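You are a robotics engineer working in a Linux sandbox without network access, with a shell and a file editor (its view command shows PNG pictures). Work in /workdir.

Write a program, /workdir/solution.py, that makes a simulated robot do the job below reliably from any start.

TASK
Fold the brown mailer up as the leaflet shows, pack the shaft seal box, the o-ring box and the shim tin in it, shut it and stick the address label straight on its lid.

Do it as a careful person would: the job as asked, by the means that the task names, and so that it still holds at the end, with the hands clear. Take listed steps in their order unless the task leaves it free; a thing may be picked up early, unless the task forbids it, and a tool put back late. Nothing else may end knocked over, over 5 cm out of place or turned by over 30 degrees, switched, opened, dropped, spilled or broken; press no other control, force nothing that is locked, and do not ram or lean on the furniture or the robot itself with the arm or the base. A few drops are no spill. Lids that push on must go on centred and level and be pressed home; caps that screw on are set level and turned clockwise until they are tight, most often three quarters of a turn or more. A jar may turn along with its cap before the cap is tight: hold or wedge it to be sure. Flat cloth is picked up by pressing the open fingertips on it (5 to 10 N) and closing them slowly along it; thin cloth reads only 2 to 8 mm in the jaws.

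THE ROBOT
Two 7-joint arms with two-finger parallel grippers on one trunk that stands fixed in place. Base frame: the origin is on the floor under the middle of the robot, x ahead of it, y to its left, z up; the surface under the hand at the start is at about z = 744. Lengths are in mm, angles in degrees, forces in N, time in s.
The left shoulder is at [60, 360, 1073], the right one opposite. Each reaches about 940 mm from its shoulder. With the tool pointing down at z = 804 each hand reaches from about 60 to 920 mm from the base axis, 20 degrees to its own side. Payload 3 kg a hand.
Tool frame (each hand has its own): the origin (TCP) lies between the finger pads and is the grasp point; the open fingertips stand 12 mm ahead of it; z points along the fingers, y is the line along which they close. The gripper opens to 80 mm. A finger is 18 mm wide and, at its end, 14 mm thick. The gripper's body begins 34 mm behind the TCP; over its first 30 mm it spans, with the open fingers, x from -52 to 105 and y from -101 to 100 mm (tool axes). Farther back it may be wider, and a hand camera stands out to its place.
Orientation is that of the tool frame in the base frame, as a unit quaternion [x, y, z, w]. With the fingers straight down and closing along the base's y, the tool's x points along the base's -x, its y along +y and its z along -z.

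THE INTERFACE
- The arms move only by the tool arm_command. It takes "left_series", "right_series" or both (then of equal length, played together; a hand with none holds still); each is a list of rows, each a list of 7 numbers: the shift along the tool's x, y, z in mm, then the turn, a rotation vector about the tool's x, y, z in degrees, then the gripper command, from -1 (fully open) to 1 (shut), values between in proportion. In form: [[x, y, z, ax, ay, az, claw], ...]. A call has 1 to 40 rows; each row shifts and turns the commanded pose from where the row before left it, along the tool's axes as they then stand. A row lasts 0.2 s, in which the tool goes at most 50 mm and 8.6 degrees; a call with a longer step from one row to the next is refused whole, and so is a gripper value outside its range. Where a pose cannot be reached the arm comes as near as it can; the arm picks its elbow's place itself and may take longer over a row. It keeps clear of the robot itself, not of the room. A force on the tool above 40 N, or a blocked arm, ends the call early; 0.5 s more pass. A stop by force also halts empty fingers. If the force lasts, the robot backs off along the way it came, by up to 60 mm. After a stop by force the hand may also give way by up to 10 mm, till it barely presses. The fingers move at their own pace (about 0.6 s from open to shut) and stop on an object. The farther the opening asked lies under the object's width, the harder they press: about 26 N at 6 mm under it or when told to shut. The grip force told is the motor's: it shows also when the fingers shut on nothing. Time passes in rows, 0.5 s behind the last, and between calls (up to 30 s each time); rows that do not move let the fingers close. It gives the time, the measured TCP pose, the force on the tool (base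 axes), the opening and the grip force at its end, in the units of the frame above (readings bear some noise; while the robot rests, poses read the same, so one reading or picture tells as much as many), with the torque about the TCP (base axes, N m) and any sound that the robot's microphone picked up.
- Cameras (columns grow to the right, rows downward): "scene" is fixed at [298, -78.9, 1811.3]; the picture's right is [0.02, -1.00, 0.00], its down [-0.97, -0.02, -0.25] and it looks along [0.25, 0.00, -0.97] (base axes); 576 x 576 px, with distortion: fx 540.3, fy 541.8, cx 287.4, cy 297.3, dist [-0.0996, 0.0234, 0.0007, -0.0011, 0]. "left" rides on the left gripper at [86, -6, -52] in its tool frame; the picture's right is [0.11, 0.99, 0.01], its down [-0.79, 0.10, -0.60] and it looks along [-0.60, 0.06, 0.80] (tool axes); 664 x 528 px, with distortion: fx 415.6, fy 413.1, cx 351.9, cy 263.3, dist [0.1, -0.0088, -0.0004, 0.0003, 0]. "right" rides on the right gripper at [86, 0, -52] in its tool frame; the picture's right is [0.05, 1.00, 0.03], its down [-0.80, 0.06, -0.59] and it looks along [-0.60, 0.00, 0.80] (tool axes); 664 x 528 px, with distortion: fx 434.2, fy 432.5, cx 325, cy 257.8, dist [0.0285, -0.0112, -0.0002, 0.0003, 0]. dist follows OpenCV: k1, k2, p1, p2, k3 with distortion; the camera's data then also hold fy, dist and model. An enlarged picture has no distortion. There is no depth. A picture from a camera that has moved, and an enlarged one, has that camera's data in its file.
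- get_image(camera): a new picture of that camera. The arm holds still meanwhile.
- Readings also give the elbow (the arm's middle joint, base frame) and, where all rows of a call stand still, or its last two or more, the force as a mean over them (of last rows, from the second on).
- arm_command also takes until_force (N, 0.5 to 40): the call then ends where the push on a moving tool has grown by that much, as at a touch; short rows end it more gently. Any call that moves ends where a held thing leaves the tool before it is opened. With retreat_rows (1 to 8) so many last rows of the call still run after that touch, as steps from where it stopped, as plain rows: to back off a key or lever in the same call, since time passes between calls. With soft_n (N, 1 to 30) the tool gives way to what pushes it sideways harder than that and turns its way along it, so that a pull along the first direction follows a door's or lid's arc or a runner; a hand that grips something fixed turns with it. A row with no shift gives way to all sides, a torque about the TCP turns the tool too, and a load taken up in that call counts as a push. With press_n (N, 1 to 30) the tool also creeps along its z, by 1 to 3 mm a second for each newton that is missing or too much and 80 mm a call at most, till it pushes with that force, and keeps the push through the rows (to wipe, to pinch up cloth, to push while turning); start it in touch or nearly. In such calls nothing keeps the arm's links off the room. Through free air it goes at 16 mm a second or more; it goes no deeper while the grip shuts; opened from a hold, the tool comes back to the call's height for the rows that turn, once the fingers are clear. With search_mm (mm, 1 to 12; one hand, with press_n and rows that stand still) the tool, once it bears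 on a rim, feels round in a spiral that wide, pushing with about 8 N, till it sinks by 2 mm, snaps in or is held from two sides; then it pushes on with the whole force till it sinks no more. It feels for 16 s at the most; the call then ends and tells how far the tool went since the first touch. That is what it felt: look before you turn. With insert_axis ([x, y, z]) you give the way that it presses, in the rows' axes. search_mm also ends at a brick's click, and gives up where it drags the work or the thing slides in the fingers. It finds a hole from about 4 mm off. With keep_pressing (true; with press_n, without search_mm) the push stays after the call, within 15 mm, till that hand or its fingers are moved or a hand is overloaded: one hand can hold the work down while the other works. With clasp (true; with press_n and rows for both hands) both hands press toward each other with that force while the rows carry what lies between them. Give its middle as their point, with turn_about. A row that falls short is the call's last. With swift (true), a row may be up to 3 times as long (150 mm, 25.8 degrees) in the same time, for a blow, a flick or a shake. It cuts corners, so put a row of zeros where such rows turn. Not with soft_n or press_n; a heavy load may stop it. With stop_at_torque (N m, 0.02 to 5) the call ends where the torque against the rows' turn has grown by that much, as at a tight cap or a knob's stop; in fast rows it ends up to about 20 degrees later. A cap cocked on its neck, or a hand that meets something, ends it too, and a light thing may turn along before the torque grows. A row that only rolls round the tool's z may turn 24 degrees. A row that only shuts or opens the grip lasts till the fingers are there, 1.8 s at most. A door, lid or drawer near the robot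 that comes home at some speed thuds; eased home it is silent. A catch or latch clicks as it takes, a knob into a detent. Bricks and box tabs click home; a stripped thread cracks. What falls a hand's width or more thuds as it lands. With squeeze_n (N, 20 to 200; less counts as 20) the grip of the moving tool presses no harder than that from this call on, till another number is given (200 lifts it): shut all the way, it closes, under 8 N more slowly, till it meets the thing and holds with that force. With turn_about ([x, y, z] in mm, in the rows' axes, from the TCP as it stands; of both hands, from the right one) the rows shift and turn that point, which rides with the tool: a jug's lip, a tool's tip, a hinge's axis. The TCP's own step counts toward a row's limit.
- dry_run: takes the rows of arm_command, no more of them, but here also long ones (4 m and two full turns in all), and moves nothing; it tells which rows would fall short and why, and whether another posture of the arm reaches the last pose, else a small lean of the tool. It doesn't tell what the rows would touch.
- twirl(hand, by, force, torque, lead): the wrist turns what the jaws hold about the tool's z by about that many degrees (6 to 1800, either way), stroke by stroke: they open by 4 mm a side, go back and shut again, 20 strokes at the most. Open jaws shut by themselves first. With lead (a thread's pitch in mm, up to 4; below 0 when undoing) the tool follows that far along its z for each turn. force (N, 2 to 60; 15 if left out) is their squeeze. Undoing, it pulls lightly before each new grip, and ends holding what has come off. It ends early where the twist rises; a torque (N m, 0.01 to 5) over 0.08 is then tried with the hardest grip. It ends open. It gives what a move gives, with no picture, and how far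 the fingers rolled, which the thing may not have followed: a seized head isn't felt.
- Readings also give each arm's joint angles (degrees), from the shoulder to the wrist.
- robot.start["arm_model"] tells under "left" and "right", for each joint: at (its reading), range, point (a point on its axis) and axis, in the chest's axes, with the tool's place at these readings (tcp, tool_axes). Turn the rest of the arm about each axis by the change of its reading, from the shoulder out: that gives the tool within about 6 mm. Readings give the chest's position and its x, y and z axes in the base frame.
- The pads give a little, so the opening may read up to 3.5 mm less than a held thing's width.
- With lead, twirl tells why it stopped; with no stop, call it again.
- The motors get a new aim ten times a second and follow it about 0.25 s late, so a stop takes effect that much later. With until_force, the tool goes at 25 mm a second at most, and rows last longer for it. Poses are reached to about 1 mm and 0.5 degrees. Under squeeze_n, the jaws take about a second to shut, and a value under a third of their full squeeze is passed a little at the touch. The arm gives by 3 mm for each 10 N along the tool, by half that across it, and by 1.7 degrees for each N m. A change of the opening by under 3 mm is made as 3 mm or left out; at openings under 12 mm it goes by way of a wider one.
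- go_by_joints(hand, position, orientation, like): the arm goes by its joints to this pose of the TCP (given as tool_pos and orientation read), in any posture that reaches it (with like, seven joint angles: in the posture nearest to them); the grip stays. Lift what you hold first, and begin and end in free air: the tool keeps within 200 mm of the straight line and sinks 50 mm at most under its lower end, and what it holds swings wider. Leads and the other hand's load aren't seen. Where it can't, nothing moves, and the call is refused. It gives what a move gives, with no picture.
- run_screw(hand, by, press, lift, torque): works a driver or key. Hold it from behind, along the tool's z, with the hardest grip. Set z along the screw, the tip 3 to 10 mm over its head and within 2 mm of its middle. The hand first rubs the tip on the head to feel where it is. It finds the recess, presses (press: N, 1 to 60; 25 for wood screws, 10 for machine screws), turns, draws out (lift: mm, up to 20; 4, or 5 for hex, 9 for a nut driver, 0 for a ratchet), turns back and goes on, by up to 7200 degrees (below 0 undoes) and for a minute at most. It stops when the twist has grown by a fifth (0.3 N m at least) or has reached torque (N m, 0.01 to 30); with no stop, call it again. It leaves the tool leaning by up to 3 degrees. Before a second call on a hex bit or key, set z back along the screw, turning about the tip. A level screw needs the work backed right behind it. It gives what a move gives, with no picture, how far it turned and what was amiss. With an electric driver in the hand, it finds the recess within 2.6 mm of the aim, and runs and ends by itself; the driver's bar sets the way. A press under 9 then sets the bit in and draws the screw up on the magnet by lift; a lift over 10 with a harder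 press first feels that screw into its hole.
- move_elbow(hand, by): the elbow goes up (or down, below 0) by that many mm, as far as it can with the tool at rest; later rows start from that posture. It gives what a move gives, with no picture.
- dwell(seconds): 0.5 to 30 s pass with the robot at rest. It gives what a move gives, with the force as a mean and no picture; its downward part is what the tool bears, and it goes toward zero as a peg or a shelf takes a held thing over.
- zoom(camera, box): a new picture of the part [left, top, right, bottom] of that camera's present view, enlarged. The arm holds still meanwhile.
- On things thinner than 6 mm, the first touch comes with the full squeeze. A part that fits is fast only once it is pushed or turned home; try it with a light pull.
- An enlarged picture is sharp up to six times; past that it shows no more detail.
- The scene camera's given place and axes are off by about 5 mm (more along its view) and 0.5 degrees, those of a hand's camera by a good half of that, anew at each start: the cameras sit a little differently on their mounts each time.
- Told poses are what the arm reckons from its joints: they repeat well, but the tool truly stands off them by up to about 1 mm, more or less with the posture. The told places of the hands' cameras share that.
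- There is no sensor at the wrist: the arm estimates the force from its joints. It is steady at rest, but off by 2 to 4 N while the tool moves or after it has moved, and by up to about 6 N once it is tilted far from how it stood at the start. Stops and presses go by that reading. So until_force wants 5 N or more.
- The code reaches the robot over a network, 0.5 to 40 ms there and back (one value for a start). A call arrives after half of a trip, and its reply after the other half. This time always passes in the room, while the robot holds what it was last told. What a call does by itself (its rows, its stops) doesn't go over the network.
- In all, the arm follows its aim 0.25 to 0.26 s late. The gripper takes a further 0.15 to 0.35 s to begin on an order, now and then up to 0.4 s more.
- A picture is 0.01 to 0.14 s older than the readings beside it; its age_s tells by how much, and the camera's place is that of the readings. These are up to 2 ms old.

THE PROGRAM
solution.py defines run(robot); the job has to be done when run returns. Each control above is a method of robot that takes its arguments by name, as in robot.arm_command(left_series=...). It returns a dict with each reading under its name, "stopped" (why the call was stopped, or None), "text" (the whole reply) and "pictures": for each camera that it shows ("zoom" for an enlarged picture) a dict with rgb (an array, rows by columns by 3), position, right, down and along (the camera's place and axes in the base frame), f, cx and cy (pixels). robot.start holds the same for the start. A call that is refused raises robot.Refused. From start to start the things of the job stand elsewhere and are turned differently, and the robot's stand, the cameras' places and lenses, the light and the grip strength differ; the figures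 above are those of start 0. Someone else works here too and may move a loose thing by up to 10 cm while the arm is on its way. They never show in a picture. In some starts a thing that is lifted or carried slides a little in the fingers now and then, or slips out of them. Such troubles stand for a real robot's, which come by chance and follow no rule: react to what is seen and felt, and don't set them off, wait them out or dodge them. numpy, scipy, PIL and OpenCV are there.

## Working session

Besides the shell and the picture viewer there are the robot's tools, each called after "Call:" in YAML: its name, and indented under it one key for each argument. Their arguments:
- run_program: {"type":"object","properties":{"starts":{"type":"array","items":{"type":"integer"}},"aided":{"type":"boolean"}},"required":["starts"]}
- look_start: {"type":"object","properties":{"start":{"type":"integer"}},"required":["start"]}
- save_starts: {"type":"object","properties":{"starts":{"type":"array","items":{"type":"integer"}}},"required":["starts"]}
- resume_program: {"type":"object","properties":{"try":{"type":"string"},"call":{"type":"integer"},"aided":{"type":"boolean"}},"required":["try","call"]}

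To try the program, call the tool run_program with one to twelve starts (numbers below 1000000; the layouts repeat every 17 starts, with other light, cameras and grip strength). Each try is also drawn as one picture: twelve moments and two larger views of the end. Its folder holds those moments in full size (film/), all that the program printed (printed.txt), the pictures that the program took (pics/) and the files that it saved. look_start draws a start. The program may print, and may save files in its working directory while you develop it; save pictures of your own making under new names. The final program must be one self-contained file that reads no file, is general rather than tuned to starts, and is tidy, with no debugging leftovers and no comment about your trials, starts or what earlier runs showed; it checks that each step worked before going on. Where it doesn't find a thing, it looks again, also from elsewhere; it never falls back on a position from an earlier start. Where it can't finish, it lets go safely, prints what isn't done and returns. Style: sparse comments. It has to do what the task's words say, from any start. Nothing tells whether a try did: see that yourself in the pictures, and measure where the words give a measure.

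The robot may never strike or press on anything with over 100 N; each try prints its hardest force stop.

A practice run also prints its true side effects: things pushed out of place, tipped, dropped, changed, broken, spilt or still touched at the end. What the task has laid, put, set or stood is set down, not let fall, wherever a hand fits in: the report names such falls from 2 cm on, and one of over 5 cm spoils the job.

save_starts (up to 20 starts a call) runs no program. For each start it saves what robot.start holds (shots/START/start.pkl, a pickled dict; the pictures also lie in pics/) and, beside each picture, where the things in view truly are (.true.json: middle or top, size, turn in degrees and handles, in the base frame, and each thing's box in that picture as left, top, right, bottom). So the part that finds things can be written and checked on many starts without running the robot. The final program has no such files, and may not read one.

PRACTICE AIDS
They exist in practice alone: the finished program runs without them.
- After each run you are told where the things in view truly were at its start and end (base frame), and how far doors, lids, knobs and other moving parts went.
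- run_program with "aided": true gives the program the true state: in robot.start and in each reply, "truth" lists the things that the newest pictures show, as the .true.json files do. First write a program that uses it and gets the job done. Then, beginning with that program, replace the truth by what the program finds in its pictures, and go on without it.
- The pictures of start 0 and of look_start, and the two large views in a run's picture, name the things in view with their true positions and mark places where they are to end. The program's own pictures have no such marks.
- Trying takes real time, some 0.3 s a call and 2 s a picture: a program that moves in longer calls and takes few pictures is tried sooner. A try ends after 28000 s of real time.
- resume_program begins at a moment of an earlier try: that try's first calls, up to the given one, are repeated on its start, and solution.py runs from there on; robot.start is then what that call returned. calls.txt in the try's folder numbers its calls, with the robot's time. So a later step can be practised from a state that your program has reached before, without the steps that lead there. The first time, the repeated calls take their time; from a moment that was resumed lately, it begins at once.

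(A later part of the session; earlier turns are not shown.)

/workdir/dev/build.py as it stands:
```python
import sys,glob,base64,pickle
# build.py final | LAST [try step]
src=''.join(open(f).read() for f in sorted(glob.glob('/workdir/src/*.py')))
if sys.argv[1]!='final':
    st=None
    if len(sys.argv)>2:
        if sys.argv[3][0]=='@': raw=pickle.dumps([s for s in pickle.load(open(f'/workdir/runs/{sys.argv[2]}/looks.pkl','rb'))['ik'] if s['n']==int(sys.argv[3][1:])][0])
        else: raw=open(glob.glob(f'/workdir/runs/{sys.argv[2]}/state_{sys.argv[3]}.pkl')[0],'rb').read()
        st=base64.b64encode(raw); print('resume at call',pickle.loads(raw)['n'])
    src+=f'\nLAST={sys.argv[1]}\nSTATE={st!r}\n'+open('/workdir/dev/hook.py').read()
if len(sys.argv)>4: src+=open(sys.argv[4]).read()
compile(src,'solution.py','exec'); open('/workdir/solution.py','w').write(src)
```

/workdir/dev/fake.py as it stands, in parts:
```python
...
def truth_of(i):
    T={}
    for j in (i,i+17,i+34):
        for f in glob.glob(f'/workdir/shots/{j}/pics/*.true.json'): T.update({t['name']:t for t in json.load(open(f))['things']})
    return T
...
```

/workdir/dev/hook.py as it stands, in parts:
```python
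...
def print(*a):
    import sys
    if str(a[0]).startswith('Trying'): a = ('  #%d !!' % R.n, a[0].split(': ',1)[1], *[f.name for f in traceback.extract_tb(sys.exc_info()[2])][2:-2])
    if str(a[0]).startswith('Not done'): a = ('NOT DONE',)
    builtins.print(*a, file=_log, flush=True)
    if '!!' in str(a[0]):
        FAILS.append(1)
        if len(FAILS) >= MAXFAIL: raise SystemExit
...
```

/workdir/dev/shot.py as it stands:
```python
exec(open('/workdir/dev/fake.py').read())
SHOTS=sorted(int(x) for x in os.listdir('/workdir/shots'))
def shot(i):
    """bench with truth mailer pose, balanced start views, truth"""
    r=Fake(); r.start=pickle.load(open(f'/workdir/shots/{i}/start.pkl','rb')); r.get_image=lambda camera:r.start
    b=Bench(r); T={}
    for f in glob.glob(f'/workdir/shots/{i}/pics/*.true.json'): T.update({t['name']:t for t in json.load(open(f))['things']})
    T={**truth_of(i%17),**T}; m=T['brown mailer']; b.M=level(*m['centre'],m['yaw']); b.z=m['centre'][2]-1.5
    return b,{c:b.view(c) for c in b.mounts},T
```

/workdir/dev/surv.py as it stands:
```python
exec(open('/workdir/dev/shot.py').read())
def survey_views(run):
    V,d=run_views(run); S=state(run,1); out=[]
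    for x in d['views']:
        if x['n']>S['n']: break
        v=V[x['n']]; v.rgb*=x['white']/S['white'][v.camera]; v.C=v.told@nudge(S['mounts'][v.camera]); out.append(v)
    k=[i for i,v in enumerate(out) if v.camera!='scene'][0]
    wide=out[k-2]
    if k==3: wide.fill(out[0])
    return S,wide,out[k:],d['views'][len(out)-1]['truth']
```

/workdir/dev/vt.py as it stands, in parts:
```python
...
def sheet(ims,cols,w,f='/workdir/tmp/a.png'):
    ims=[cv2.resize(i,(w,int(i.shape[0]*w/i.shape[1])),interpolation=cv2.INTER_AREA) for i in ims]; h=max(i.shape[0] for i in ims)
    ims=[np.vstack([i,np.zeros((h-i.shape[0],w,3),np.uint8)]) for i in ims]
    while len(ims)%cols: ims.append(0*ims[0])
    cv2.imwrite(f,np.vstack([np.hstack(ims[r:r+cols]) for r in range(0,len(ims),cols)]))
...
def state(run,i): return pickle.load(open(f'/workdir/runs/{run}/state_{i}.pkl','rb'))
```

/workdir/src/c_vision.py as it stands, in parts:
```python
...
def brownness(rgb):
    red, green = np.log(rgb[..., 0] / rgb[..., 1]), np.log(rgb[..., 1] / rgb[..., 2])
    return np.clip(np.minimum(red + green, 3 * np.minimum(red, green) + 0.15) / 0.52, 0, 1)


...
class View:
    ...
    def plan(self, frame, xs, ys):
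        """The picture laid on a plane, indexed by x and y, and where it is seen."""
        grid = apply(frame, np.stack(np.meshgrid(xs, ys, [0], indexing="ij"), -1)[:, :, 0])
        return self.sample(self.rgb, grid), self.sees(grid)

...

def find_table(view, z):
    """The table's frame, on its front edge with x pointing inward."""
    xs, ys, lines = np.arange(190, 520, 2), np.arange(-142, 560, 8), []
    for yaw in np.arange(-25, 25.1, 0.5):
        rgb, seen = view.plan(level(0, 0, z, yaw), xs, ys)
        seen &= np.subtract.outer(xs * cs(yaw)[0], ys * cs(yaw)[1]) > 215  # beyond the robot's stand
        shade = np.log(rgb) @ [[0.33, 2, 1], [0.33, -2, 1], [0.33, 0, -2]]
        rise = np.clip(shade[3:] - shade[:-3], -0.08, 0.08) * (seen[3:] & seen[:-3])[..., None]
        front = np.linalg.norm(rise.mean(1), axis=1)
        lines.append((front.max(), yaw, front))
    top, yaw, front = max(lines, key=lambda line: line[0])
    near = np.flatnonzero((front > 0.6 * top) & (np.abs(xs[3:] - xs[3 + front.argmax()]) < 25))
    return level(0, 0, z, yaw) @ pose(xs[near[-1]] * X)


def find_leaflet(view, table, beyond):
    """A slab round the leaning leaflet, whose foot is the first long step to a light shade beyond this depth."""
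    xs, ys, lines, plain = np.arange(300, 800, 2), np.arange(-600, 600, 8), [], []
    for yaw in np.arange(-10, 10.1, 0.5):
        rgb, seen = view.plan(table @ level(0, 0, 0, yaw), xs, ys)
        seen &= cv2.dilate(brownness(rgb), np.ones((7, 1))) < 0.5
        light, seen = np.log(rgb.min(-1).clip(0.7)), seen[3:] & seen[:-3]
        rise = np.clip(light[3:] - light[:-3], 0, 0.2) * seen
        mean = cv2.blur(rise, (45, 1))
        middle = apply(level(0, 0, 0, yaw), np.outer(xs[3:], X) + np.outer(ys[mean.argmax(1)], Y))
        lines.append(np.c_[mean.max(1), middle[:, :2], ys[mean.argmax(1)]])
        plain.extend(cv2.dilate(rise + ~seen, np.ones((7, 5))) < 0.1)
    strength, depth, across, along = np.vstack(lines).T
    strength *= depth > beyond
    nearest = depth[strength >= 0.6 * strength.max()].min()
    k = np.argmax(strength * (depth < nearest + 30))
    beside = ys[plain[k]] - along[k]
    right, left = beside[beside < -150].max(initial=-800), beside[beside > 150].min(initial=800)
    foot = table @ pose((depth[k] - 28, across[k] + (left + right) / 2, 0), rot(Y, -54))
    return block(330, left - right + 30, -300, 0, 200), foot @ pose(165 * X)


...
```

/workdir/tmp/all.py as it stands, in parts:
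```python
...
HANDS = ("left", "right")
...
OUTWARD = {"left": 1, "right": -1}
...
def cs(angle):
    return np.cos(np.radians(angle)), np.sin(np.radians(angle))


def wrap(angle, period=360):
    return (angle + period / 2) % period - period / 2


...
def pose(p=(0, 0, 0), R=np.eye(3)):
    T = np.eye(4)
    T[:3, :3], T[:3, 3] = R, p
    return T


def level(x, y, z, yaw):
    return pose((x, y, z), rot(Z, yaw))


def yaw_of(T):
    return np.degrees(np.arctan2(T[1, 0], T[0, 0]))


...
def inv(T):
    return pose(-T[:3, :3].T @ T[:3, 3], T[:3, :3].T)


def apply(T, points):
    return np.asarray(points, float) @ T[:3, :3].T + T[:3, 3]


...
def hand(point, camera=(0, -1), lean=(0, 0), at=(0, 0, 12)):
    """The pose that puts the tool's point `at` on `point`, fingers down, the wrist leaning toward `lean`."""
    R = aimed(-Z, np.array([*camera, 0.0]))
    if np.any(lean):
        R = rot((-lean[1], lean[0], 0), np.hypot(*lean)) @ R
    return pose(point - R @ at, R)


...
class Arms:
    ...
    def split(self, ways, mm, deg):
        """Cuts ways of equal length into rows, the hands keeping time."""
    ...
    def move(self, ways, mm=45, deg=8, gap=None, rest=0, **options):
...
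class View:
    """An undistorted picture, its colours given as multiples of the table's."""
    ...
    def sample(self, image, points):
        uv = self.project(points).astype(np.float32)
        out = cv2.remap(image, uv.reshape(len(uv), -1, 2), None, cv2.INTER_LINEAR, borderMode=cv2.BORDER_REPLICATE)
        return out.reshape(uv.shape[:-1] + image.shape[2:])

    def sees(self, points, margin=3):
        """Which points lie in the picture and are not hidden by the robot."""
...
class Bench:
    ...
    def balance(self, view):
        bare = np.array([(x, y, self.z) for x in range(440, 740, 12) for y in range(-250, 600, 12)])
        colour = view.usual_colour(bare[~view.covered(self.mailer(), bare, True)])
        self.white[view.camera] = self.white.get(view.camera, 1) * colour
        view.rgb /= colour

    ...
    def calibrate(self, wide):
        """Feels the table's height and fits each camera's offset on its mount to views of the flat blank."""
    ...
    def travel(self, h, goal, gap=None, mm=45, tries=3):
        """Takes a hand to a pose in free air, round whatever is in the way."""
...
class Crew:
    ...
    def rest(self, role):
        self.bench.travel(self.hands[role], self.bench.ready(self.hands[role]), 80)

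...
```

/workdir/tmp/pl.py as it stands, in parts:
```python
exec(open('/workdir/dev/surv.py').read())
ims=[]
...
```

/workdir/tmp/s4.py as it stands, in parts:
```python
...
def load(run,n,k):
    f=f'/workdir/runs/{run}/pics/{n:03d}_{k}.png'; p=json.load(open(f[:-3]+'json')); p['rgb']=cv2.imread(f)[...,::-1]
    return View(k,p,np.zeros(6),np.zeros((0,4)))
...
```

View /workdir/tmp/a.png

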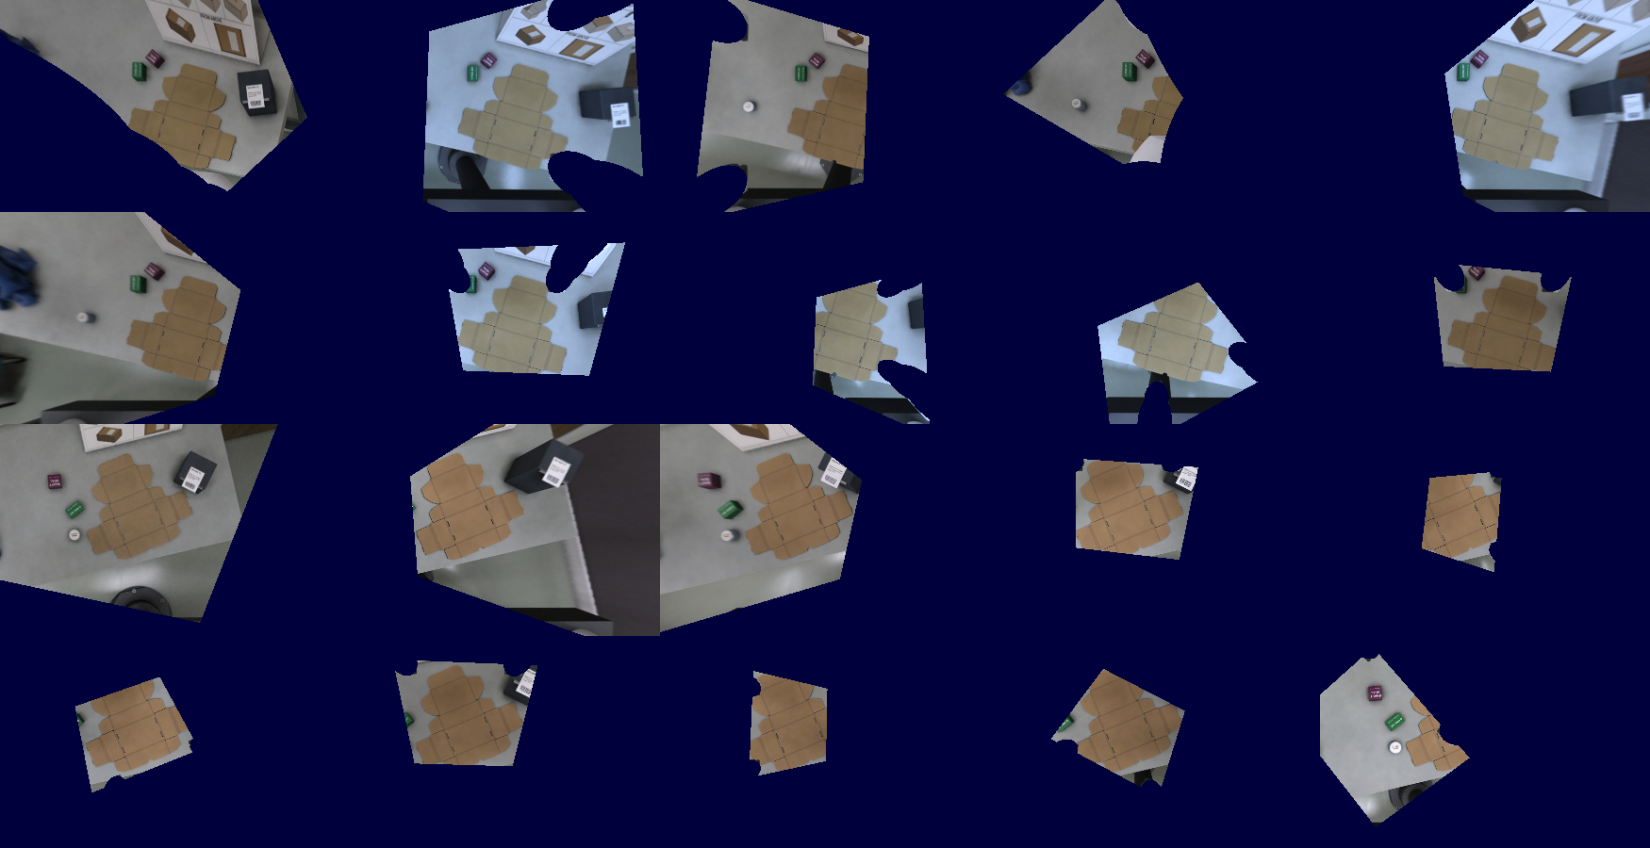

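```bash
cd /workdir && cat > tmp/wb.py <<'EOF'
exec(open('/workdir/dev/shot.py').read())
rows=[]
for i in SHOTS:
    b,V,T=shot(i)
    for c,v in V.items():
        P_=apply(b.M,[(x,y,0) for x in range(-70,71,10) for y in range(-100,260,10)]); s=v.sees(P_)
        if s.sum()<50: continue
        br=np.median(v.sample(v.rgb,P_[s]),0)*b.white[c]; w=b.white[c]
        f=lambda rgb:(lambda r,g:min(r+g,3*min(r,g)+0.15)/0.52)(np.log(rgb[0]/rgb[1]),np.log(rgb[1]/rgb[2]))
        rows.append((f(w),f(br),np.log(w[0]/w[2]),np.log(br[0]/br[2])))
np.set_printoptions(precision=2); print(len(rows)); print(np.percentile(rows,[0,1,5,50,95,99,100],axis=0))
EOF
OMP_NUM_THREADS=1 python3 tmp/wb.py
```

```text
368
[[-0.6   0.46 -0.15  0.29]
 [-0.37  0.63 -0.08  0.33]
 [-0.22  0.74 -0.04  0.39]
 [ 0.08  1.04  0.06  0.54]
 [ 0.38  1.33  0.2   0.69]
 [ 0.52  1.46  0.27  0.77]
 [ 0.98  1.61  0.51  0.84]]
```

```bash
cd /workdir && dev/ed <<'EOF'
@@@
        seen = points[self.sees(points)]
        return np.median(self.sample(self.rgb, seen) if len(seen) > 30 else self.rgb.reshape(-1, 3), 0)
===
        """The median colour at the points, leaving out what is much browner than the rest."""
        seen = points[self.sees(points)]
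        colours = self.sample(self.rgb, seen) if len(seen) > 30 else self.rgb.reshape(-1, 3)
        warmth = np.log(colours[:, 0] / colours[:, 2])
        return np.median(colours[warmth < max(0, np.percentile(warmth, 20)) + 0.25], 0)
@@@
def find_table(view, z):
===
def find_table(views, z):
@@@
        rgb, seen = view.plan(level(0, 0, z, yaw), xs, ys)
        seen &= np.subtract.outer(xs * cs(yaw)[0], ys * cs(yaw)[1]) > 215  # beyond the robot's stand
        shade = np.log(rgb) @ [[0.33, 2, 1], [0.33, -2, 1], [0.33, 0, -2]]
        rise = np.clip(shade[3:] - shade[:-3], -0.08, 0.08) * (seen[3:] & seen[:-3])[..., None]
        front = np.linalg.norm(rise.mean(1), axis=1)
===
        front = 0
        for view in views:
            rgb, seen = view.plan(level(0, 0, z, yaw), xs, ys)
            seen &= np.subtract.outer(xs * cs(yaw)[0], ys * cs(yaw)[1]) > 215  # beyond the robot's stand
            seen &= cv2.dilate(brownness(rgb), np.ones((7, 1))) < 0.6
            shade = np.log(rgb) @ [[0.33, 2, 1], [0.33, -2, 1], [0.33, 0, -2]]
            rise = np.clip(shade[3:] - shade[:-3], -0.08, 0.08) * (seen[3:] & seen[:-3])[..., None]
            front += np.linalg.norm(rise.mean(1), axis=1)
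@@@
        self.balance(wide)
        self.calibrate(wide)
        self.table = find_table(wide, self.z)
===
        self.white = {"scene": self.white["scene"]}
        self.balance(wide)
        self.calibrate(wide)
        self.table = find_table([wide, *map(self.view, HANDS)], self.z)
EOF
cat > tmp/tb.py <<'EOF'
exec(open('/workdir/dev/surv.py').read())
src=open('/workdir/src/c_vision.py').read(); a=src.index('def find_table'); b=src.index('def find_leaflet')
exec(src[a:b].replace("    return level(0, 0, z, yaw)","""    global INFO
    x0=xs[3+front.argmax()]; INFO=(top,max(f[np.abs((xs[3:]-200*np.radians(y))-(x0-200*np.radians(yaw)))>40].max() for _,y,f in lines))
    return level(0, 0, z, yaw)"""))
runs=[r for r in sorted(os.listdir('runs')) if r[:3] in ('101','102','119','122','123') and os.path.exists(f'runs/{r}/state_1.pkl')]
for run in runs[int(sys.argv[1])::2]:
    S,wide,hv,T=survey_views(run)
    if run=='123_start1015': hv=hv[3:]; hv[0].rgb/=np.median(hv[0].sample(hv[0].rgb,np.array([(x,-300,S['z']) for x in range(300,450,10)])),0)
    o=''
    for vs in ([wide,*hv[:2]],hv[:2]):
        t=find_table(vs,S['z']); P0=apply(S['table'],(0,150,0)); o+='  d%5.1f yaw%5.1f top %.3f/%.3f'%(apply(inv(t),P0)[0],yaw_of(t)-yaw_of(S['table']),*INFO)
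    print('%-16s'%run,o,flush=True)
EOF
(OMP_NUM_THREADS=1 python3 tmp/tb.py 0 > tmp/o0.txt 2>&1 & OMP_NUM_THREADS=1 python3 tmp/tb.py 1 > tmp/o1.txt 2>&1; wait); sort tmp/o0.txt tmp/o1.txt
```

```text
101_start137       d  0.0 yaw  0.0 top 0.249/0.062  d  0.0 yaw  0.0 top 0.150/0.032
101_start140       d  0.0 yaw  0.0 top 0.187/0.032  d  0.0 yaw  0.0 top 0.109/0.021
101_start148       d -2.7 yaw  0.5 top 0.138/0.037  d -2.0 yaw  0.0 top 0.073/0.027
101_start153       d -2.7 yaw  0.5 top 0.247/0.044  d -2.7 yaw  0.5 top 0.149/0.036
101_start156       d -0.0 yaw  0.0 top 0.268/0.075  d -0.0 yaw  0.0 top 0.169/0.061
101_start157       d -2.0 yaw  0.0 top 0.204/0.032  d -2.0 yaw  0.0 top 0.113/0.022
101_start160       d -2.7 yaw  0.5 top 0.174/0.044  d -2.7 yaw  0.5 top 0.097/0.030
101_start161       d  4.7 yaw -0.5 top 0.161/0.053  d  4.7 yaw -0.5 top 0.130/0.034
101_start163       d  0.0 yaw  0.0 top 0.215/0.068  d  0.0 yaw  0.0 top 0.117/0.065
101_start164       d -0.0 yaw  0.0 top 0.217/0.099  d -0.0 yaw  0.0 top 0.114/0.089
101_start166       d  0.0 yaw  0.0 top 0.192/0.061  d -2.0 yaw  0.0 top 0.111/0.054
101_start168       d  0.0 yaw  0.0 top 0.231/0.040  d  0.0 yaw  0.0 top 0.132/0.026
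102_start168       d  0.0 yaw  0.0 top 0.230/0.041  d  0.0 yaw  0.0 top 0.131/0.025
102_start171       d  0.0 yaw  0.0 top 0.157/0.048  d  0.0 yaw  0.0 top 0.097/0.022
102_start172       d -2.7 yaw  0.5 top 0.209/0.040  d -2.7 yaw  0.5 top 0.139/0.025
102_start173       d -0.0 yaw  0.0 top 0.217/0.060  d -0.0 yaw  0.0 top 0.134/0.046
102_start175       d -0.0 yaw  0.0 top 0.208/0.063  d -0.0 yaw  0.0 top 0.109/0.029
102_start176       d  0.0 yaw  0.0 top 0.217/0.055  d  0.0 yaw  0.0 top 0.140/0.046
102_start177       d  0.0 yaw  0.0 top 0.169/0.047  d  0.0 yaw  0.0 top 0.094/0.032
102_start178       d -0.0 yaw  0.0 top 0.216/0.068  d -0.0 yaw  0.0 top 0.116/0.036
102_start185       d  0.7 yaw -0.5 top 0.242/0.048  d  0.7 yaw -0.5 top 0.140/0.026
102_start190       d -0.0 yaw  0.0 top 0.267/0.040  d -0.7 yaw  0.5 top 0.166/0.031
102_start193       d  0.6 yaw  1.0 top 0.191/0.083  d  0.6 yaw  1.0 top 0.120/0.079
102_start195       d -0.0 yaw  0.0 top 0.190/0.050  d -0.0 yaw  0.0 top 0.103/0.033
119_start829991    d  0.0 yaw  0.0 top 0.208/0.065  d -0.7 yaw  0.5 top 0.112/0.032
119_start829994    d -0.0 yaw  0.0 top 0.242/0.042  d -0.7 yaw  0.5 top 0.155/0.028
119_start829995    d -2.0 yaw  0.0 top 0.177/0.035  d -2.0 yaw  0.0 top 0.089/0.023
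119_start829996    d  0.0 yaw  0.0 top 0.221/0.056  d -0.7 yaw  0.5 top 0.115/0.030
119_start829997    d  0.7 yaw -0.5 top 0.176/0.066  d  0.7 yaw -0.5 top 0.134/0.056
119_start829999    d -0.0 yaw  0.0 top 0.182/0.052  d -0.0 yaw  0.0 top 0.094/0.034
119_start830000    d  0.0 yaw  0.0 top 0.181/0.040  d  0.0 yaw  0.0 top 0.095/0.022
119_start830001    d  0.0 yaw  0.0 top 0.232/0.084  d  0.0 yaw  0.0 top 0.135/0.076
119_start830002    d -0.0 yaw  0.0 top 0.246/0.079  d -2.0 yaw  0.0 top 0.138/0.069
119_start830003    d -3.4 yaw  1.0 top 0.118/0.037  d -3.4 yaw  1.0 top 0.068/0.026
122_start1000      d -2.0 yaw  0.0 top 0.236/0.074  d -0.7 yaw  0.5 top 0.147/0.036
122_start1015      d -6.0 yaw  0.0 top 0.125/0.057  d -6.0 yaw  0.0 top 0.074/0.031
122_start1024      d  0.0 yaw  0.0 top 0.140/0.046  d  0.0 yaw  0.0 top 0.072/0.024
122_start1038      d  0.0 yaw  0.0 top 0.224/0.041  d  0.0 yaw  0.0 top 0.133/0.025
122_start1039      d  1.3 yaw  0.5 top 0.194/0.053  d  1.3 yaw  0.5 top 0.127/0.032
122_start1058      d -1.3 yaw -0.5 top 0.154/0.058  d -1.3 yaw -0.5 top 0.077/0.024
122_start1080      d -0.7 yaw  0.5 top 0.155/0.029  d -0.7 yaw  0.5 top 0.095/0.020
122_start1092      d -2.0 yaw  0.0 top 0.150/0.037  d -4.0 yaw  0.0 top 0.099/0.021
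122_start700004    d  0.0 yaw  0.0 top 0.133/0.045  d -2.0 yaw  0.0 top 0.076/0.024
122_start700007    d -0.7 yaw  0.5 top 0.195/0.052  d -0.7 yaw  0.5 top 0.130/0.024
122_start830012    d -2.0 yaw  0.0 top 0.163/0.049  d -4.0 yaw  0.0 top 0.107/0.021
123_start1000      d -2.0 yaw  0.0 top 0.239/0.071  d -2.7 yaw  0.5 top 0.146/0.035
123_start1002      d  0.0 yaw  0.0 top 0.171/0.049  d -0.7 yaw  0.5 top 0.133/0.025
123_start1015      d176.9 yaw  2.0 top 0.076/0.035  d176.9 yaw  2.0 top 0.072/0.028
123_start1039      d -0.7 yaw -1.0 top 0.187/0.049  d -0.7 yaw -1.0 top 0.126/0.033
123_start1040      d -0.7 yaw  0.5 top 0.225/0.046  d -0.7 yaw  0.5 top 0.172/0.032
123_start1055      d-31.0 yaw  4.5 top 0.197/0.098  d-33.0 yaw  4.5 top 0.128/0.029
123_start1080      d -3.2 yaw 10.5 top 0.123/0.031  d -5.2 yaw 10.5 top 0.094/0.021
123_start830012    d -2.0 yaw  0.0 top 0.164/0.049  d -2.0 yaw  0.0 top 0.108/0.022
```

```bash
cd /workdir && cat > tmp/lf.py <<'EOF'
exec(open('/workdir/dev/surv.py').read())
runs=[r for r in sorted(os.listdir('runs')) if r[:3] in ('119','122','123') and os.path.exists(f'runs/{r}/state_1.pkl')]
for run in runs:
    S=state(run,1); t=truth_of(int(run.split('start')[1])%17)['mailer leaflet']
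    d=pickle.load(open(f'runs/{run}/looks.pkl','rb')); t=d['views'][-1]['truth'].get('mailer leaflet',t)
    c,T=S['fix']['leaflet']; print('%-16s'%run,apply(inv(T),t['centre']),np.ptp(c[:,1]),'%.1f'%wrap(yaw_of(T)-t['yaw']-90),t['size'])
EOF
OMP_NUM_THREADS=1 python3 tmp/lf.py;  OMP_NUM_THREADS=1 python3 - <<'EOF'
exec(open('/workdir/dev/surv.py').read())
ims=[]
for s in (830012,1015,1055,1039,1080,1000):
  for r in (122,123):
    run=f'{r}_start{s}'
    if not os.path.exists(f'runs/{run}/state_1.pkl'): run='123_start1040'
    S,v,hv,T=survey_views(run)
    rgb,seen=v.plan(pose(S['z']*Z),np.arange(1100,100,-4),np.arange(700,-700,-4))
    im=np.clip(rgb*130,0,255).astype(np.uint8)[...,::-1].copy(); im[~seen]=(60,0,0); ims.append(im)
sheet(ims,4,350)
EOF
```

```text
Traceback (most recent call last):
  File "/workdir/tmp/lf.py", line 4, in <module>
    S=state(run,1); t=truth_of(int(run.split('start')[1])%17)['mailer leaflet']
                      ~~~~~~~~~~~~~~~~~~~~~~~~~~~~~~~~~~~~~~~^^^^^^^^^^^^^^^^^^
KeyError: 'mailer leaflet'
```

View /workdir/tmp/a.png

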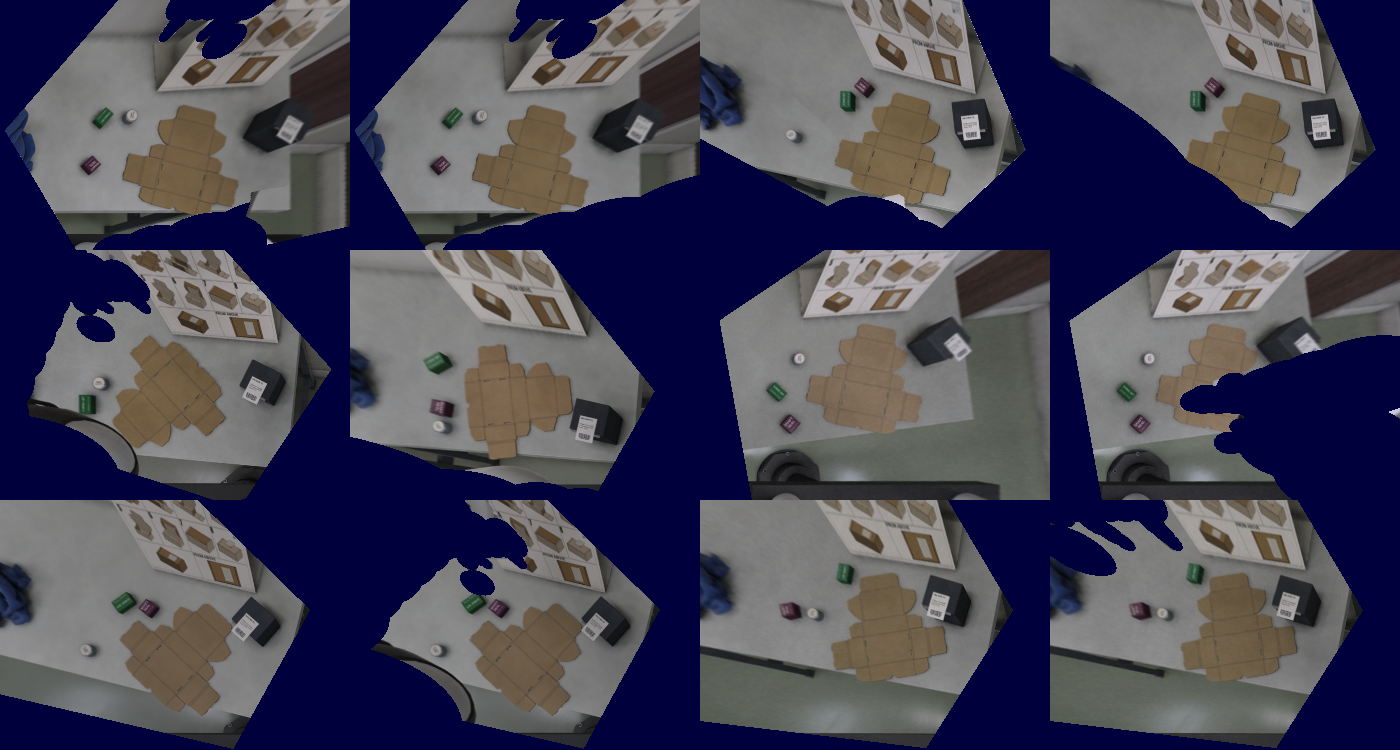

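```bash
cd /workdir && dev/ed <<'EOF'
@@@
        """A scene view with the arms swung out, except for one that would come before the lens."""
        sides = {h: s for h, s in OUTWARD.items() if np.linalg.norm(self.scene.C[:3, 3] - (200, 760 * s, 1310)) > 500}
        for h, s in sides.items():
===
        for h, s in OUTWARD.items():
@@@
(-0.34, 0.94 * s))] for h, s in sides.items()})
===
(-0.34, 0.94 * s))] for h, s in OUTWARD.items()})
@@@
        for h, s in OUTWARD.items():
            self.travel(h, hand((480, 480 * s, 1070), (-0.5, 0.87 * s)))
===
        self.arms.move({h: [hand((480, 480 * s, 1070), (-0.5, 0.87 * s))] for h, s in OUTWARD.items()})
EOF
cat > tmp/lf.py <<'EOF'
exec(open('/workdir/dev/surv.py').read())
LF={}
for run in sorted(os.listdir('runs')):
    if run[:3] in ('095','101','102','119','122') and os.path.exists(f'runs/{run}/state_1.pkl'):
        S=state(run,1); LF.setdefault(int(run.split('start')[1])%17,[]).append((run,S['fix']['leaflet'],S['table']))
for k in sorted(LF): print(k,*['(%.0f,%.0f,w%.0f)'%(*apply(T,-165*X)[:2],np.ptp(c[:,1])) for r,(c,T),_ in LF[k]])
fr=[]
for i in SHOTS:
    st=pickle.load(open(f'/workdir/shots/{i}/start.pkl','rb')); v=View('scene',st['pictures']['scene'],np.zeros(6),np.zeros((0,4)))
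    _,(c,T),tb=min(LF[i%17],key=lambda r:np.ptp(r[1][0][:,1])); P_=apply(T,-165*X)+(np.outer(np.arange(-225,226,10),Y)+40*X)@tb[:3,:3].T
    fr.append((v.sees(P_).mean(),i))
print([(round(f,2),i) for f,i in sorted(fr)[:25]])
EOF
OMP_NUM_THREADS=1 python3 tmp/lf.py
```

```text
0 (827,-87,w1600) (825,-94,w1600) (803,-293,w494)
1 (590,-46,w1600) (753,-59,w1600) (755,-59,w1600) (755,-46,w494)
2 (823,94,w1600) (816,100,w1600) (820,75,w502)
3 (735,-71,w1600) (733,-71,w1600) (733,-71,w1600) (733,-71,w1600) (720,-198,w494)
4 (716,0,w1600) (723,0,w1600) (723,0,w1600) (723,-119,w502) (720,-119,w502) (721,-117,w502) (723,-138,w502) (725,-142,w494)
5 (780,7,w1600) (778,14,w1600) (780,-33,w494)
6 (787,146,w1600) (787,146,w1600) (794,133,w1600) (826,-61,w494)
7 (816,181,w1600) (814,188,w1600)
8 (645,79,w1600) (768,94,w1600) (769,94,w1600) (754,212,w502)
9 (735,-183,w1600) (753,-114,w494) (755,-104,w502)
10 (858,-60,w1600) (865,-39,w494)
11 (881,-46,w1600) (886,-12,w494)
12 (757,-168,w1600) (751,-198,w494) (751,-209,w542) (754,-189,w502)
13 (883,-23,w1600)
14 (819,-159,w1600) (833,-104,w502)
15 (783,181,w1600) (778,187,w1600) (778,187,w1600) (777,187,w1600) (785,157,w510)
16 (898,199,w1600)
[(np.float64(1.0), 0), (np.float64(1.0), 1), (np.float64(1.0), 2), (np.float64(1.0), 3), (np.float64(1.0), 4), (np.float64(1.0), 5), (np.float64(1.0), 6), (np.float64(1.0), 7), (np.float64(1.0), 8), (np.float64(1.0), 9), (np.float64(1.0), 10), (np.float64(1.0), 11), (np.float64(1.0), 12), (np.float64(1.0), 13), (np.float64(1.0), 14), (np.float64(1.0), 15), (np.float64(1.0), 16), (np.float64(1.0), 17), (np.float64(1.0), 18), (np.float64(1.0), 19), (np.float64(1.0), 20), (np.float64(1.0), 31), (np.float64(1.0), 34), (np.float64(1.0), 35), (np.float64(1.0), 48)]
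```

```bash
cd /workdir && python3 dev/build.py 13 && python3 -c "import solution" && sed -n '/def overview/,/return view/p;/def survey/,/def measure_label/p' src/e_bench.py
```

```text
    def overview(self):
        for h, s in OUTWARD.items():
            self.travel(h, hand((480, 480 * s, 1070), (-0.8, 0.6 * s)))
        self.arms.move({h: [hand((200, 760 * s, 1070), (-0.34, 0.94 * s))] for h, s in OUTWARD.items()})
        view = self.view("scene")
        self.arms.move({h: [hand((480, 480 * s, 1070), (-0.5, 0.87 * s))] for h, s in OUTWARD.items()})
        return view
    def survey(self):
        first, wide = self.view("scene"), self.overview()
        wide.fill(first)
        self.balance(wide)
        self.M = self.search_mailer(wide)
        for h in HANDS:
            if self.M is None:
                self.M = self.search_mailer(self.peer(h, self.MIDDLE + self.z * Z, (0, OUTWARD[h]), -10, 560))
                self.travel(h, self.ready(h))
        require(self.M is not None, "the blank is not found")
        self.white = {"scene": self.white["scene"]}
        self.balance(wide)
        self.calibrate(wide)
        self.table = find_table([wide, *map(self.view, HANDS)], self.z)
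        beyond = self.depth(self.footprint([self.M])[..., :3]).max()
        leaflet, T = find_leaflet(wide, self.table, beyond)
        wall = self.table @ pose((self.depth(T[:3, 3]) + 130) * X)
        self.arms.fixtures.update(leaflet=(leaflet, T), wall=(block(40, 2400, 0, 600, 400), wall))
        self.bare = [wide, self.peer("left", (590, 490, self.z), (-0.7, 0.7), -25, 480)]
        self.stand_back()
        for part in self.parts:
            self.hunt(part, 0, self.bare)
        self.first_places = [part.T for part in self.parts]
        self.hunt(self.label, 75, [wide])
        self.measure_label()
        self.stand_back()

    def measure_label(self):
```

Call:
run_program:
  starts: [1015,1055,1040,1038]
  aided: true

```text
start 1015: the program ran to its end; ended at 982 s after 657 calls; force stops 0; side effects: none; picture: runs/124_start1015/film.png
truly, at the start (base frame, mm): brown mailer middle [430.0, -71.0, 734.0], turned -106.0 degrees; shaft seal box middle [740.0, 35.0, 741.0], turned 50.0 degrees; brown mailer inside top [434.0, -72.0, 735.0], turned -106.0 degrees; o-ring box middle [686.0, 100.0, 741.0], turned -1.0 degrees; shim tin middle [547.0, 313.0, 741.0], turned -61.0 degrees; address label middle [523.0, -415.0, 807.0], turned -83.0 degrees; brown mailer left inner wall middle [483.0, 116.0, 734.0], turned to 0.0 degrees (shut 90.0, open 0.0); mailer leaflet middle [868.0, -224.0, 865.0], turned -104.0 degrees; brown mailer left wall top middle [473.0, 83.0, 734.0], turned to 0.0 degrees (shut 90.0, open 0.0); label feeder middle [563.0, -410.0, 770.0], turned -83.0 degrees; brown mailer right lid wing middle [575.0, -221.0, 734.0], turned to 0.0 degrees (shut 90.0, open 0.0); brown mailer left outer wall middle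 [464.0, 49.0, 734.0], turned to -0.0 degrees (shut 90.0, open 0.0); brown mailer tuck flap middle [685.0, -143.0, 734.0], turned to -0.0 degrees (shut 90.0, open 0.0); brown mailer lid middle [603.0, -119.0, 734.0], turned to -0.0 degrees (shut 90.0, open 0.0); brown mailer left back ear middle [547.0, 17.0, 734.0], turned to 0.0 degrees (shut 90.0, open 0.0); brown mailer left front ear middle [376.0, 65.0, 734.0], turned to -0.0 degrees (shut 90.0, open 0.0)
truly, at the end (base frame, mm): brown mailer middle [497.0, 39.0, 734.0], turned -121.0 degrees; address label middle [486.0, 24.0, 796.0], turned -122.0 degrees; brown mailer left wall top middle [543.0, 117.0, 797.0], turned to 87.5 degrees (shut 90.0, open 0.0); label feeder middle [563.0, -410.0, 770.0], turned -83.0 degrees; brown mailer right wall top middle [450.0, -38.0, 797.0], turned to 80.7 degrees (shut 90.0, open 0.0); brown mailer left outer wall middle [545.0, 119.0, 766.0], turned to 89.6 degrees (shut 90.0, open 0.0); brown mailer left lid wing middle [539.0, 109.0, 771.0], turned to 91.2 degrees (shut 90.0, open 0.0); brown mailer left inner wall middle [541.0, 113.0, 766.0], turned to 91.9 degrees (shut 90.0, open 0.0); brown mailer lid middle [497.0, 39.0, 794.0], turned to 91.2 degrees (shut 90.0, open 0.0); brown mailer right outer wall middle [448.0, -41.0, 766.0], turned to 89.6 degrees (shut 90.0, open 0.0); brown mailer front wall middle [446.0, 70.0, 765.0], turned to 89.2 degrees (shut 90.0, open 0.0); brown mailer right lid wing middle [454.0, -31.0, 771.0], turned to 89.1 degrees (shut 90.0, open 0.0); brown mailer tuck flap middle [448.0, 69.0, 764.0], turned to 88.4 degrees (shut 90.0, open 0.0); brown mailer right inner wall middle [452.0, -35.0, 767.0], turned to 98.6 degrees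 (shut 90.0, open 0.0); brown mailer back wall middle [546.0, 9.0, 765.0], turned to 91.1 degrees (shut 90.0, open 0.0)
truly, parts that move: brown mailer left inner wall turns from 90 (shut) to 0 (open) degrees: 0 at the start, 0 to 95.2 on the way, 91.9 at the end; brown mailer left wall top turns from 90 (shut) to 0 (open) degrees: 0 at the start, -0.2 to 99.1 on the way, 87.5 at the end; brown mailer right lid wing turns from 90 (shut) to 0 (open) degrees: 0 at the start, 0 to 148.5 on the way, 89.1 at the end; brown mailer left outer wall turns from 90 (shut) to 0 (open) degrees: -0 at the start, -0 to 90.2 on the way, 89.6 at the end; brown mailer tuck flap turns from 90 (shut) to 0 (open) degrees: -0 at the start, -1.4 to 133 on the way, 88.4 at the end; brown mailer lid turns from 90 (shut) to 0 (open) degrees: -0 at the start, -116.4 to 91.2 on the way, 91.2 at the end; brown mailer left back ear turns from 90 (shut) to 0 (open) degrees: 0 at the start, -40.2 to 156 on the way, 89.5 at the end; brown mailer left front ear turns from 90 (shut) to 0 (open) degrees: -0 at the start, -0 to 152.1 on the way, 89.5 at the end

start 1055: the program ran to its end; ended at 1070 s after 710 calls; force stops 0; side effects: none; picture: runs/124_start1055/film.png
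truly, at the start (base frame, mm): brown mailer middle [491.0, 109.0, 738.0], turned -174.0 degrees; shaft seal box middle [461.0, 314.0, 746.0], turned 170.0 degrees; brown mailer inside top [492.0, 105.0, 740.0], turned -174.0 degrees; o-ring box middle [638.0, 330.0, 746.0], turned -61.0 degrees; shim tin middle [386.0, 312.0, 746.0], turned -145.0 degrees; address label middle [342.0, -312.0, 812.0], turned -103.0 degrees; brown mailer left lid wing middle [615.0, -59.0, 738.0], turned to 0.0 degrees (shut 90.0, open 0.0); brown mailer tuck flap middle [520.0, -155.0, 738.0], turned to -0.0 degrees (shut 90.0, open 0.0); brown mailer lid middle [511.0, -70.0, 738.0], turned to -0.0 degrees (shut 90.0, open 0.0); mailer leaflet middle [875.0, -54.0, 870.0], turned -98.0 degrees; brown mailer left back ear middle [616.0, 32.0, 738.0], turned to 0.0 degrees (shut 90.0, open 0.0); brown mailer back wall middle [501.0, 18.0, 738.0], turned to -0.0 degrees (shut 90.0, open 0.0); brown mailer front wall middle [482.0, 198.0, 738.0], turned to 0.0 degrees (shut 90.0, open 0.0); brown mailer right lid wing middle [406.0, -82.0, 738.0], turned to 0.0 degrees (shut 90.0, open 0.0); blue work t-shirt middle [574.0, 719.0, 779.0], its own corners (two of the hem, then the upper outer ends) [[440.0, 726.0, 739.0], [582.0, 734.0, 738.0], [471.0, 624.0, 741.0], [497.0, 781.0, 738.0]], the middle of its top edge [703.0, 679.0, 746.0], 13% lying open; brown mailer left front ear middle [597.0, 210.0, 738.0], turned to -0.0 degrees (shut 90.0, open 0.0)
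truly, at the end (base frame, mm): brown mailer middle [530.0, -51.0, 738.0], turned -107.0 degrees; address label middle [523.0, -70.0, 801.0], turned -107.0 degrees; label feeder middle [382.0, -321.0, 774.0], turned -103.0 degrees; brown mailer left wall top middle [556.0, 35.0, 802.0], turned to 88.9 degrees (shut 90.0, open 0.0); brown mailer right wall top middle [504.0, -137.0, 802.0], turned to 86.7 degrees (shut 90.0, open 0.0); brown mailer left outer wall middle [557.0, 39.0, 770.0], turned to 89.6 degrees (shut 90.0, open 0.0); brown mailer left lid wing middle [554.0, 28.0, 776.0], turned to 89.1 degrees (shut 90.0, open 0.0); brown mailer left inner wall middle [555.0, 32.0, 771.0], turned to 90.4 degrees (shut 90.0, open 0.0); brown mailer right outer wall middle [503.0, -141.0, 770.0], turned to 89.6 degrees (shut 90.0, open 0.0); brown mailer right lid wing middle [507.0, -130.0, 776.0], turned to 89.6 degrees (shut 90.0, open 0.0); brown mailer right inner wall middle [505.0, -134.0, 771.0], turned to 92.6 degrees (shut 90.0, open 0.0); brown mailer lid middle [530.0, -51.0, 799.0], turned to 91.2 degrees (shut 90.0, open 0.0); brown mailer front wall middle [473.0, -34.0, 770.0], turned to 89.3 degrees (shut 90.0, open 0.0); brown mailer tuck flap middle [476.0, -35.0, 769.0], turned to 88.3 degrees (shut 90.0, open 0.0); brown mailer back wall middle [586.0, -68.0, 770.0], turned to 91.1 degrees (shut 90.0, open 0.0)
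truly, parts that move: brown mailer left lid wing turns from 90 (shut) to 0 (open) degrees: 0 at the start, -0.4 to 151.8 on the way, 89.1 at the end; brown mailer tuck flap turns from 90 (shut) to 0 (open) degrees: -0 at the start, -5 to 133.7 on the way, 88.3 at the end; brown mailer lid turns from 90 (shut) to 0 (open) degrees: -0 at the start, -117.5 to 91.5 on the way, 91.2 at the end; brown mailer left back ear turns from 90 (shut) to 0 (open) degrees: 0 at the start, -39.5 to 154.5 on the way, 89.5 at the end; brown mailer back wall turns from 90 (shut) to 0 (open) degrees: -0 at the start, -0 to 151.1 on the way, 91.1 at the end; brown mailer front wall turns from 90 (shut) to 0 (open) degrees: 0 at the start, 0 to 127.8 on the way, 89.3 at the end; brown mailer right lid wing turns from 90 (shut) to 0 (open) degrees: 0 at the start, 0 to 152.5 on the way, 89.6 at the end; brown mailer left front ear turns from 90 (shut) to 0 (open) degrees: -0 at the start, -0 to 152.9 on the way, 89.5 at the end

start 1040: the program ran to its end; ended at 1094 s after 730 calls; force stops 0; side effects: none; picture: runs/124_start1040/film.png
truly, at the start (base frame, mm): brown mailer middle [557.0, -10.0, 749.0], turned 43.0 degrees; brown mailer inside top [555.0, -7.0, 751.0], turned 43.0 degrees; o-ring box middle [480.0, 341.0, 757.0], turned 1.0 degrees; shim tin middle [562.0, 287.0, 757.0], turned 91.0 degrees; address label middle [513.0, -346.0, 823.0], turned -117.0 degrees; brown mailer front wall middle [619.0, -77.0, 749.0], turned to 0.0 degrees (shut 90.0, open 0.0); mailer leaflet middle [840.0, -211.0, 881.0], turned -95.0 degrees; brown mailer right lid wing middle [513.0, 194.0, 749.0], turned to 0.0 degrees (shut 90.0, open 0.0); brown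 mailer left front ear middle [533.0, -155.0, 749.0], turned to -0.0 degrees (shut 90.0, open 0.0); brown mailer right front ear middle [703.0, 3.0, 749.0], turned to -0.0 degrees (shut 90.0, open 0.0); brown mailer right back ear middle [582.0, 134.0, 749.0], turned to 0.0 degrees (shut 90.0, open 0.0); brown mailer left outer wall middle [466.0, -95.0, 749.0], turned to -0.0 degrees (shut 90.0, open 0.0); brown mailer right outer wall middle [649.0, 74.0, 749.0], turned to -0.0 degrees (shut 90.0, open 0.0); brown mailer left wall top middle [440.0, -119.0, 749.0], turned to 0.0 degrees (shut 90.0, open 0.0); brown mailer right wall top middle [675.0, 98.0, 749.0], turned to 0.0 degrees (shut 90.0, open 0.0); brown mailer back wall middle [496.0, 56.0, 749.0], turned to -0.0 degrees (shut 90.0, open 0.0)
truly, at the end (base frame, mm): brown mailer middle [497.0, -51.0, 749.0], turned -105.0 degrees; address label middle [492.0, -69.0, 812.0], turned -105.0 degrees; label feeder middle [548.0, -365.0, 785.0], turned -117.0 degrees; brown mailer left wall top middle [521.0, 36.0, 813.0], turned to 87.6 degrees (shut 90.0, open 0.0); brown mailer right wall top middle [473.0, -138.0, 813.0], turned to 80.7 degrees (shut 90.0, open 0.0); brown mailer left outer wall middle [521.0, 39.0, 781.0], turned to 89.6 degrees (shut 90.0, open 0.0); brown mailer left lid wing middle [519.0, 28.0, 787.0], turned to 89.4 degrees (shut 90.0, open 0.0); brown mailer left inner wall middle [520.0, 32.0, 782.0], turned to 91.8 degrees (shut 90.0, open 0.0); brown mailer right outer wall middle [472.0, -142.0, 781.0], turned to 89.6 degrees (shut 90.0, open 0.0); brown mailer right lid wing middle [476.0, -129.0, 787.0], turned to 93.5 degrees (shut 90.0, open 0.0); brown mailer right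 inner wall middle [474.0, -135.0, 783.0], turned to 98.6 degrees (shut 90.0, open 0.0); brown mailer lid middle [497.0, -51.0, 810.0], turned to 91.1 degrees (shut 90.0, open 0.0); brown mailer front wall middle [440.0, -36.0, 781.0], turned to 89.2 degrees (shut 90.0, open 0.0); brown mailer tuck flap middle [442.0, -36.0, 780.0], turned to 88.5 degrees (shut 90.0, open 0.0); brown mailer back wall middle [553.0, -67.0, 781.0], turned to 91.2 degrees (shut 90.0, open 0.0)
truly, parts that move: brown mailer front wall turns from 90 (shut) to 0 (open) degrees: 0 at the start, 0 to 128.1 on the way, 89.2 at the end; brown mailer right lid wing turns from 90 (shut) to 0 (open) degrees: 0 at the start, -0.1 to 160.2 on the way, 93.5 at the end; brown mailer left front ear turns from 90 (shut) to 0 (open) degrees: -0 at the start, -0 to 152.6 on the way, 89.5 at the end; brown mailer right front ear turns from 90 (shut) to 0 (open) degrees: -0 at the start, -0 to 155.7 on the way, 89.5 at the end; brown mailer right back ear turns from 90 (shut) to 0 (open) degrees: 0 at the start, -37.6 to 152.3 on the way, 89.5 at the end; brown mailer left outer wall turns from 90 (shut) to 0 (open) degrees: -0 at the start, -0.2 to 90.4 on the way, 89.6 at the end; brown mailer right outer wall turns from 90 (shut) to 0 (open) degrees: -0 at the start, -1.1 to 90.4 on the way, 89.6 at the end; brown mailer left wall top turns from 90 (shut) to 0 (open) degrees: 0 at the start, -0.2 to 98.6 on the way, 87.6 at the end

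start 1038: the program ran to its end; ended at 1032 s after 679 calls; force stops 0; side effects: none; picture: runs/124_start1038/film.png
truly, at the start (base frame, mm): brown mailer middle [491.0, 109.0, 738.0], turned -174.0 degrees; shaft seal box middle [460.0, 314.0, 746.0], turned 170.0 degrees; brown mailer inside top [492.0, 105.0, 740.0], turned -174.0 degrees; o-ring box middle [638.0, 330.0, 746.0], turned -61.0 degrees; shim tin middle [386.0, 312.0, 746.0], turned -145.0 degrees; address label middle [342.0, -312.0, 812.0], turned -103.0 degrees; brown mailer left lid wing middle [615.0, -59.0, 738.0], turned to 0.0 degrees (shut 90.0, open 0.0); mailer leaflet middle [875.0, -53.0, 870.0], turned -98.0 degrees; brown mailer left back ear middle [616.0, 33.0, 738.0], turned to 0.0 degrees (shut 90.0, open 0.0); brown mailer lid middle [511.0, -70.0, 738.0], turned to -0.0 degrees (shut 90.0, open 0.0); brown mailer left wall top middle [650.0, 126.0, 738.0], turned to 0.0 degrees (shut 90.0, open 0.0); brown mailer left outer wall middle [615.0, 122.0, 738.0], turned to -0.0 degrees (shut 90.0, open 0.0); brown mailer back wall middle [501.0, 19.0, 738.0], turned to -0.0 degrees (shut 90.0, open 0.0); brown mailer left inner wall middle [684.0, 130.0, 738.0], turned to 0.0 degrees (shut 90.0, open 0.0); brown mailer tuck flap middle [520.0, -154.0, 738.0], turned to -0.0 degrees (shut 90.0, open 0.0); brown mailer right front ear middle [366.0, 185.0, 738.0], turned to -0.0 degrees (shut 90.0, open 0.0)
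truly, at the end (base frame, mm): brown mailer middle [527.0, -49.0, 738.0], turned -107.0 degrees; address label middle [522.0, -69.0, 801.0], turned -106.0 degrees; label feeder middle [382.0, -321.0, 774.0], turned -103.0 degrees; brown mailer left wall top middle [553.0, 37.0, 802.0], turned to 89.1 degrees (shut 90.0, open 0.0); brown mailer right wall top middle [502.0, -136.0, 802.0], turned to 81.6 degrees (shut 90.0, open 0.0); brown mailer left outer wall middle [554.0, 40.0, 770.0], turned to 89.6 degrees (shut 90.0, open 0.0); brown mailer left lid wing middle [551.0, 29.0, 776.0], turned to 89.1 degrees (shut 90.0, open 0.0); brown mailer left inner wall middle [552.0, 33.0, 771.0], turned to 90.2 degrees (shut 90.0, open 0.0); brown mailer right outer wall middle [501.0, -139.0, 770.0], turned to 89.6 degrees (shut 90.0, open 0.0); brown mailer right lid wing middle [505.0, -128.0, 776.0], turned to 91.6 degrees (shut 90.0, open 0.0); brown mailer right inner wall middle [503.0, -132.0, 771.0], turned to 97.7 degrees (shut 90.0, open 0.0); brown mailer lid middle [528.0, -50.0, 799.0], turned to 91.1 degrees (shut 90.0, open 0.0); brown mailer front wall middle [470.0, -32.0, 770.0], turned to 89.2 degrees (shut 90.0, open 0.0); brown mailer tuck flap middle [473.0, -33.0, 769.0], turned to 88.5 degrees (shut 90.0, open 0.0); brown mailer back wall middle [583.0, -66.0, 770.0], turned to 91.2 degrees (shut 90.0, open 0.0)
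truly, parts that move: brown mailer left lid wing turns from 90 (shut) to 0 (open) degrees: 0 at the start, -0.6 to 149.2 on the way, 89.1 at the end; brown mailer left back ear turns from 90 (shut) to 0 (open) degrees: 0 at the start, -37.4 to 149.6 on the way, 89.5 at the end; brown mailer lid turns from 90 (shut) to 0 (open) degrees: -0 at the start, -117.3 to 91.5 on the way, 91.1 at the end; brown mailer left wall top turns from 90 (shut) to 0 (open) degrees: 0 at the start, 0 to 98.5 on the way, 89.1 at the end; brown mailer left outer wall turns from 90 (shut) to 0 (open) degrees: -0 at the start, -0 to 90.4 on the way, 89.6 at the end; brown mailer back wall turns from 90 (shut) to 0 (open) degrees: -0 at the start, -0 to 150.6 on the way, 91.2 at the end; brown mailer left inner wall turns from 90 (shut) to 0 (open) degrees: 0 at the start, 0 to 103.5 on the way, 90.2 at the end; brown mailer tuck flap turns from 90 (shut) to 0 (open) degrees: -0 at the start, -0.2 to 133.3 on the way, 88.5 at the end
```

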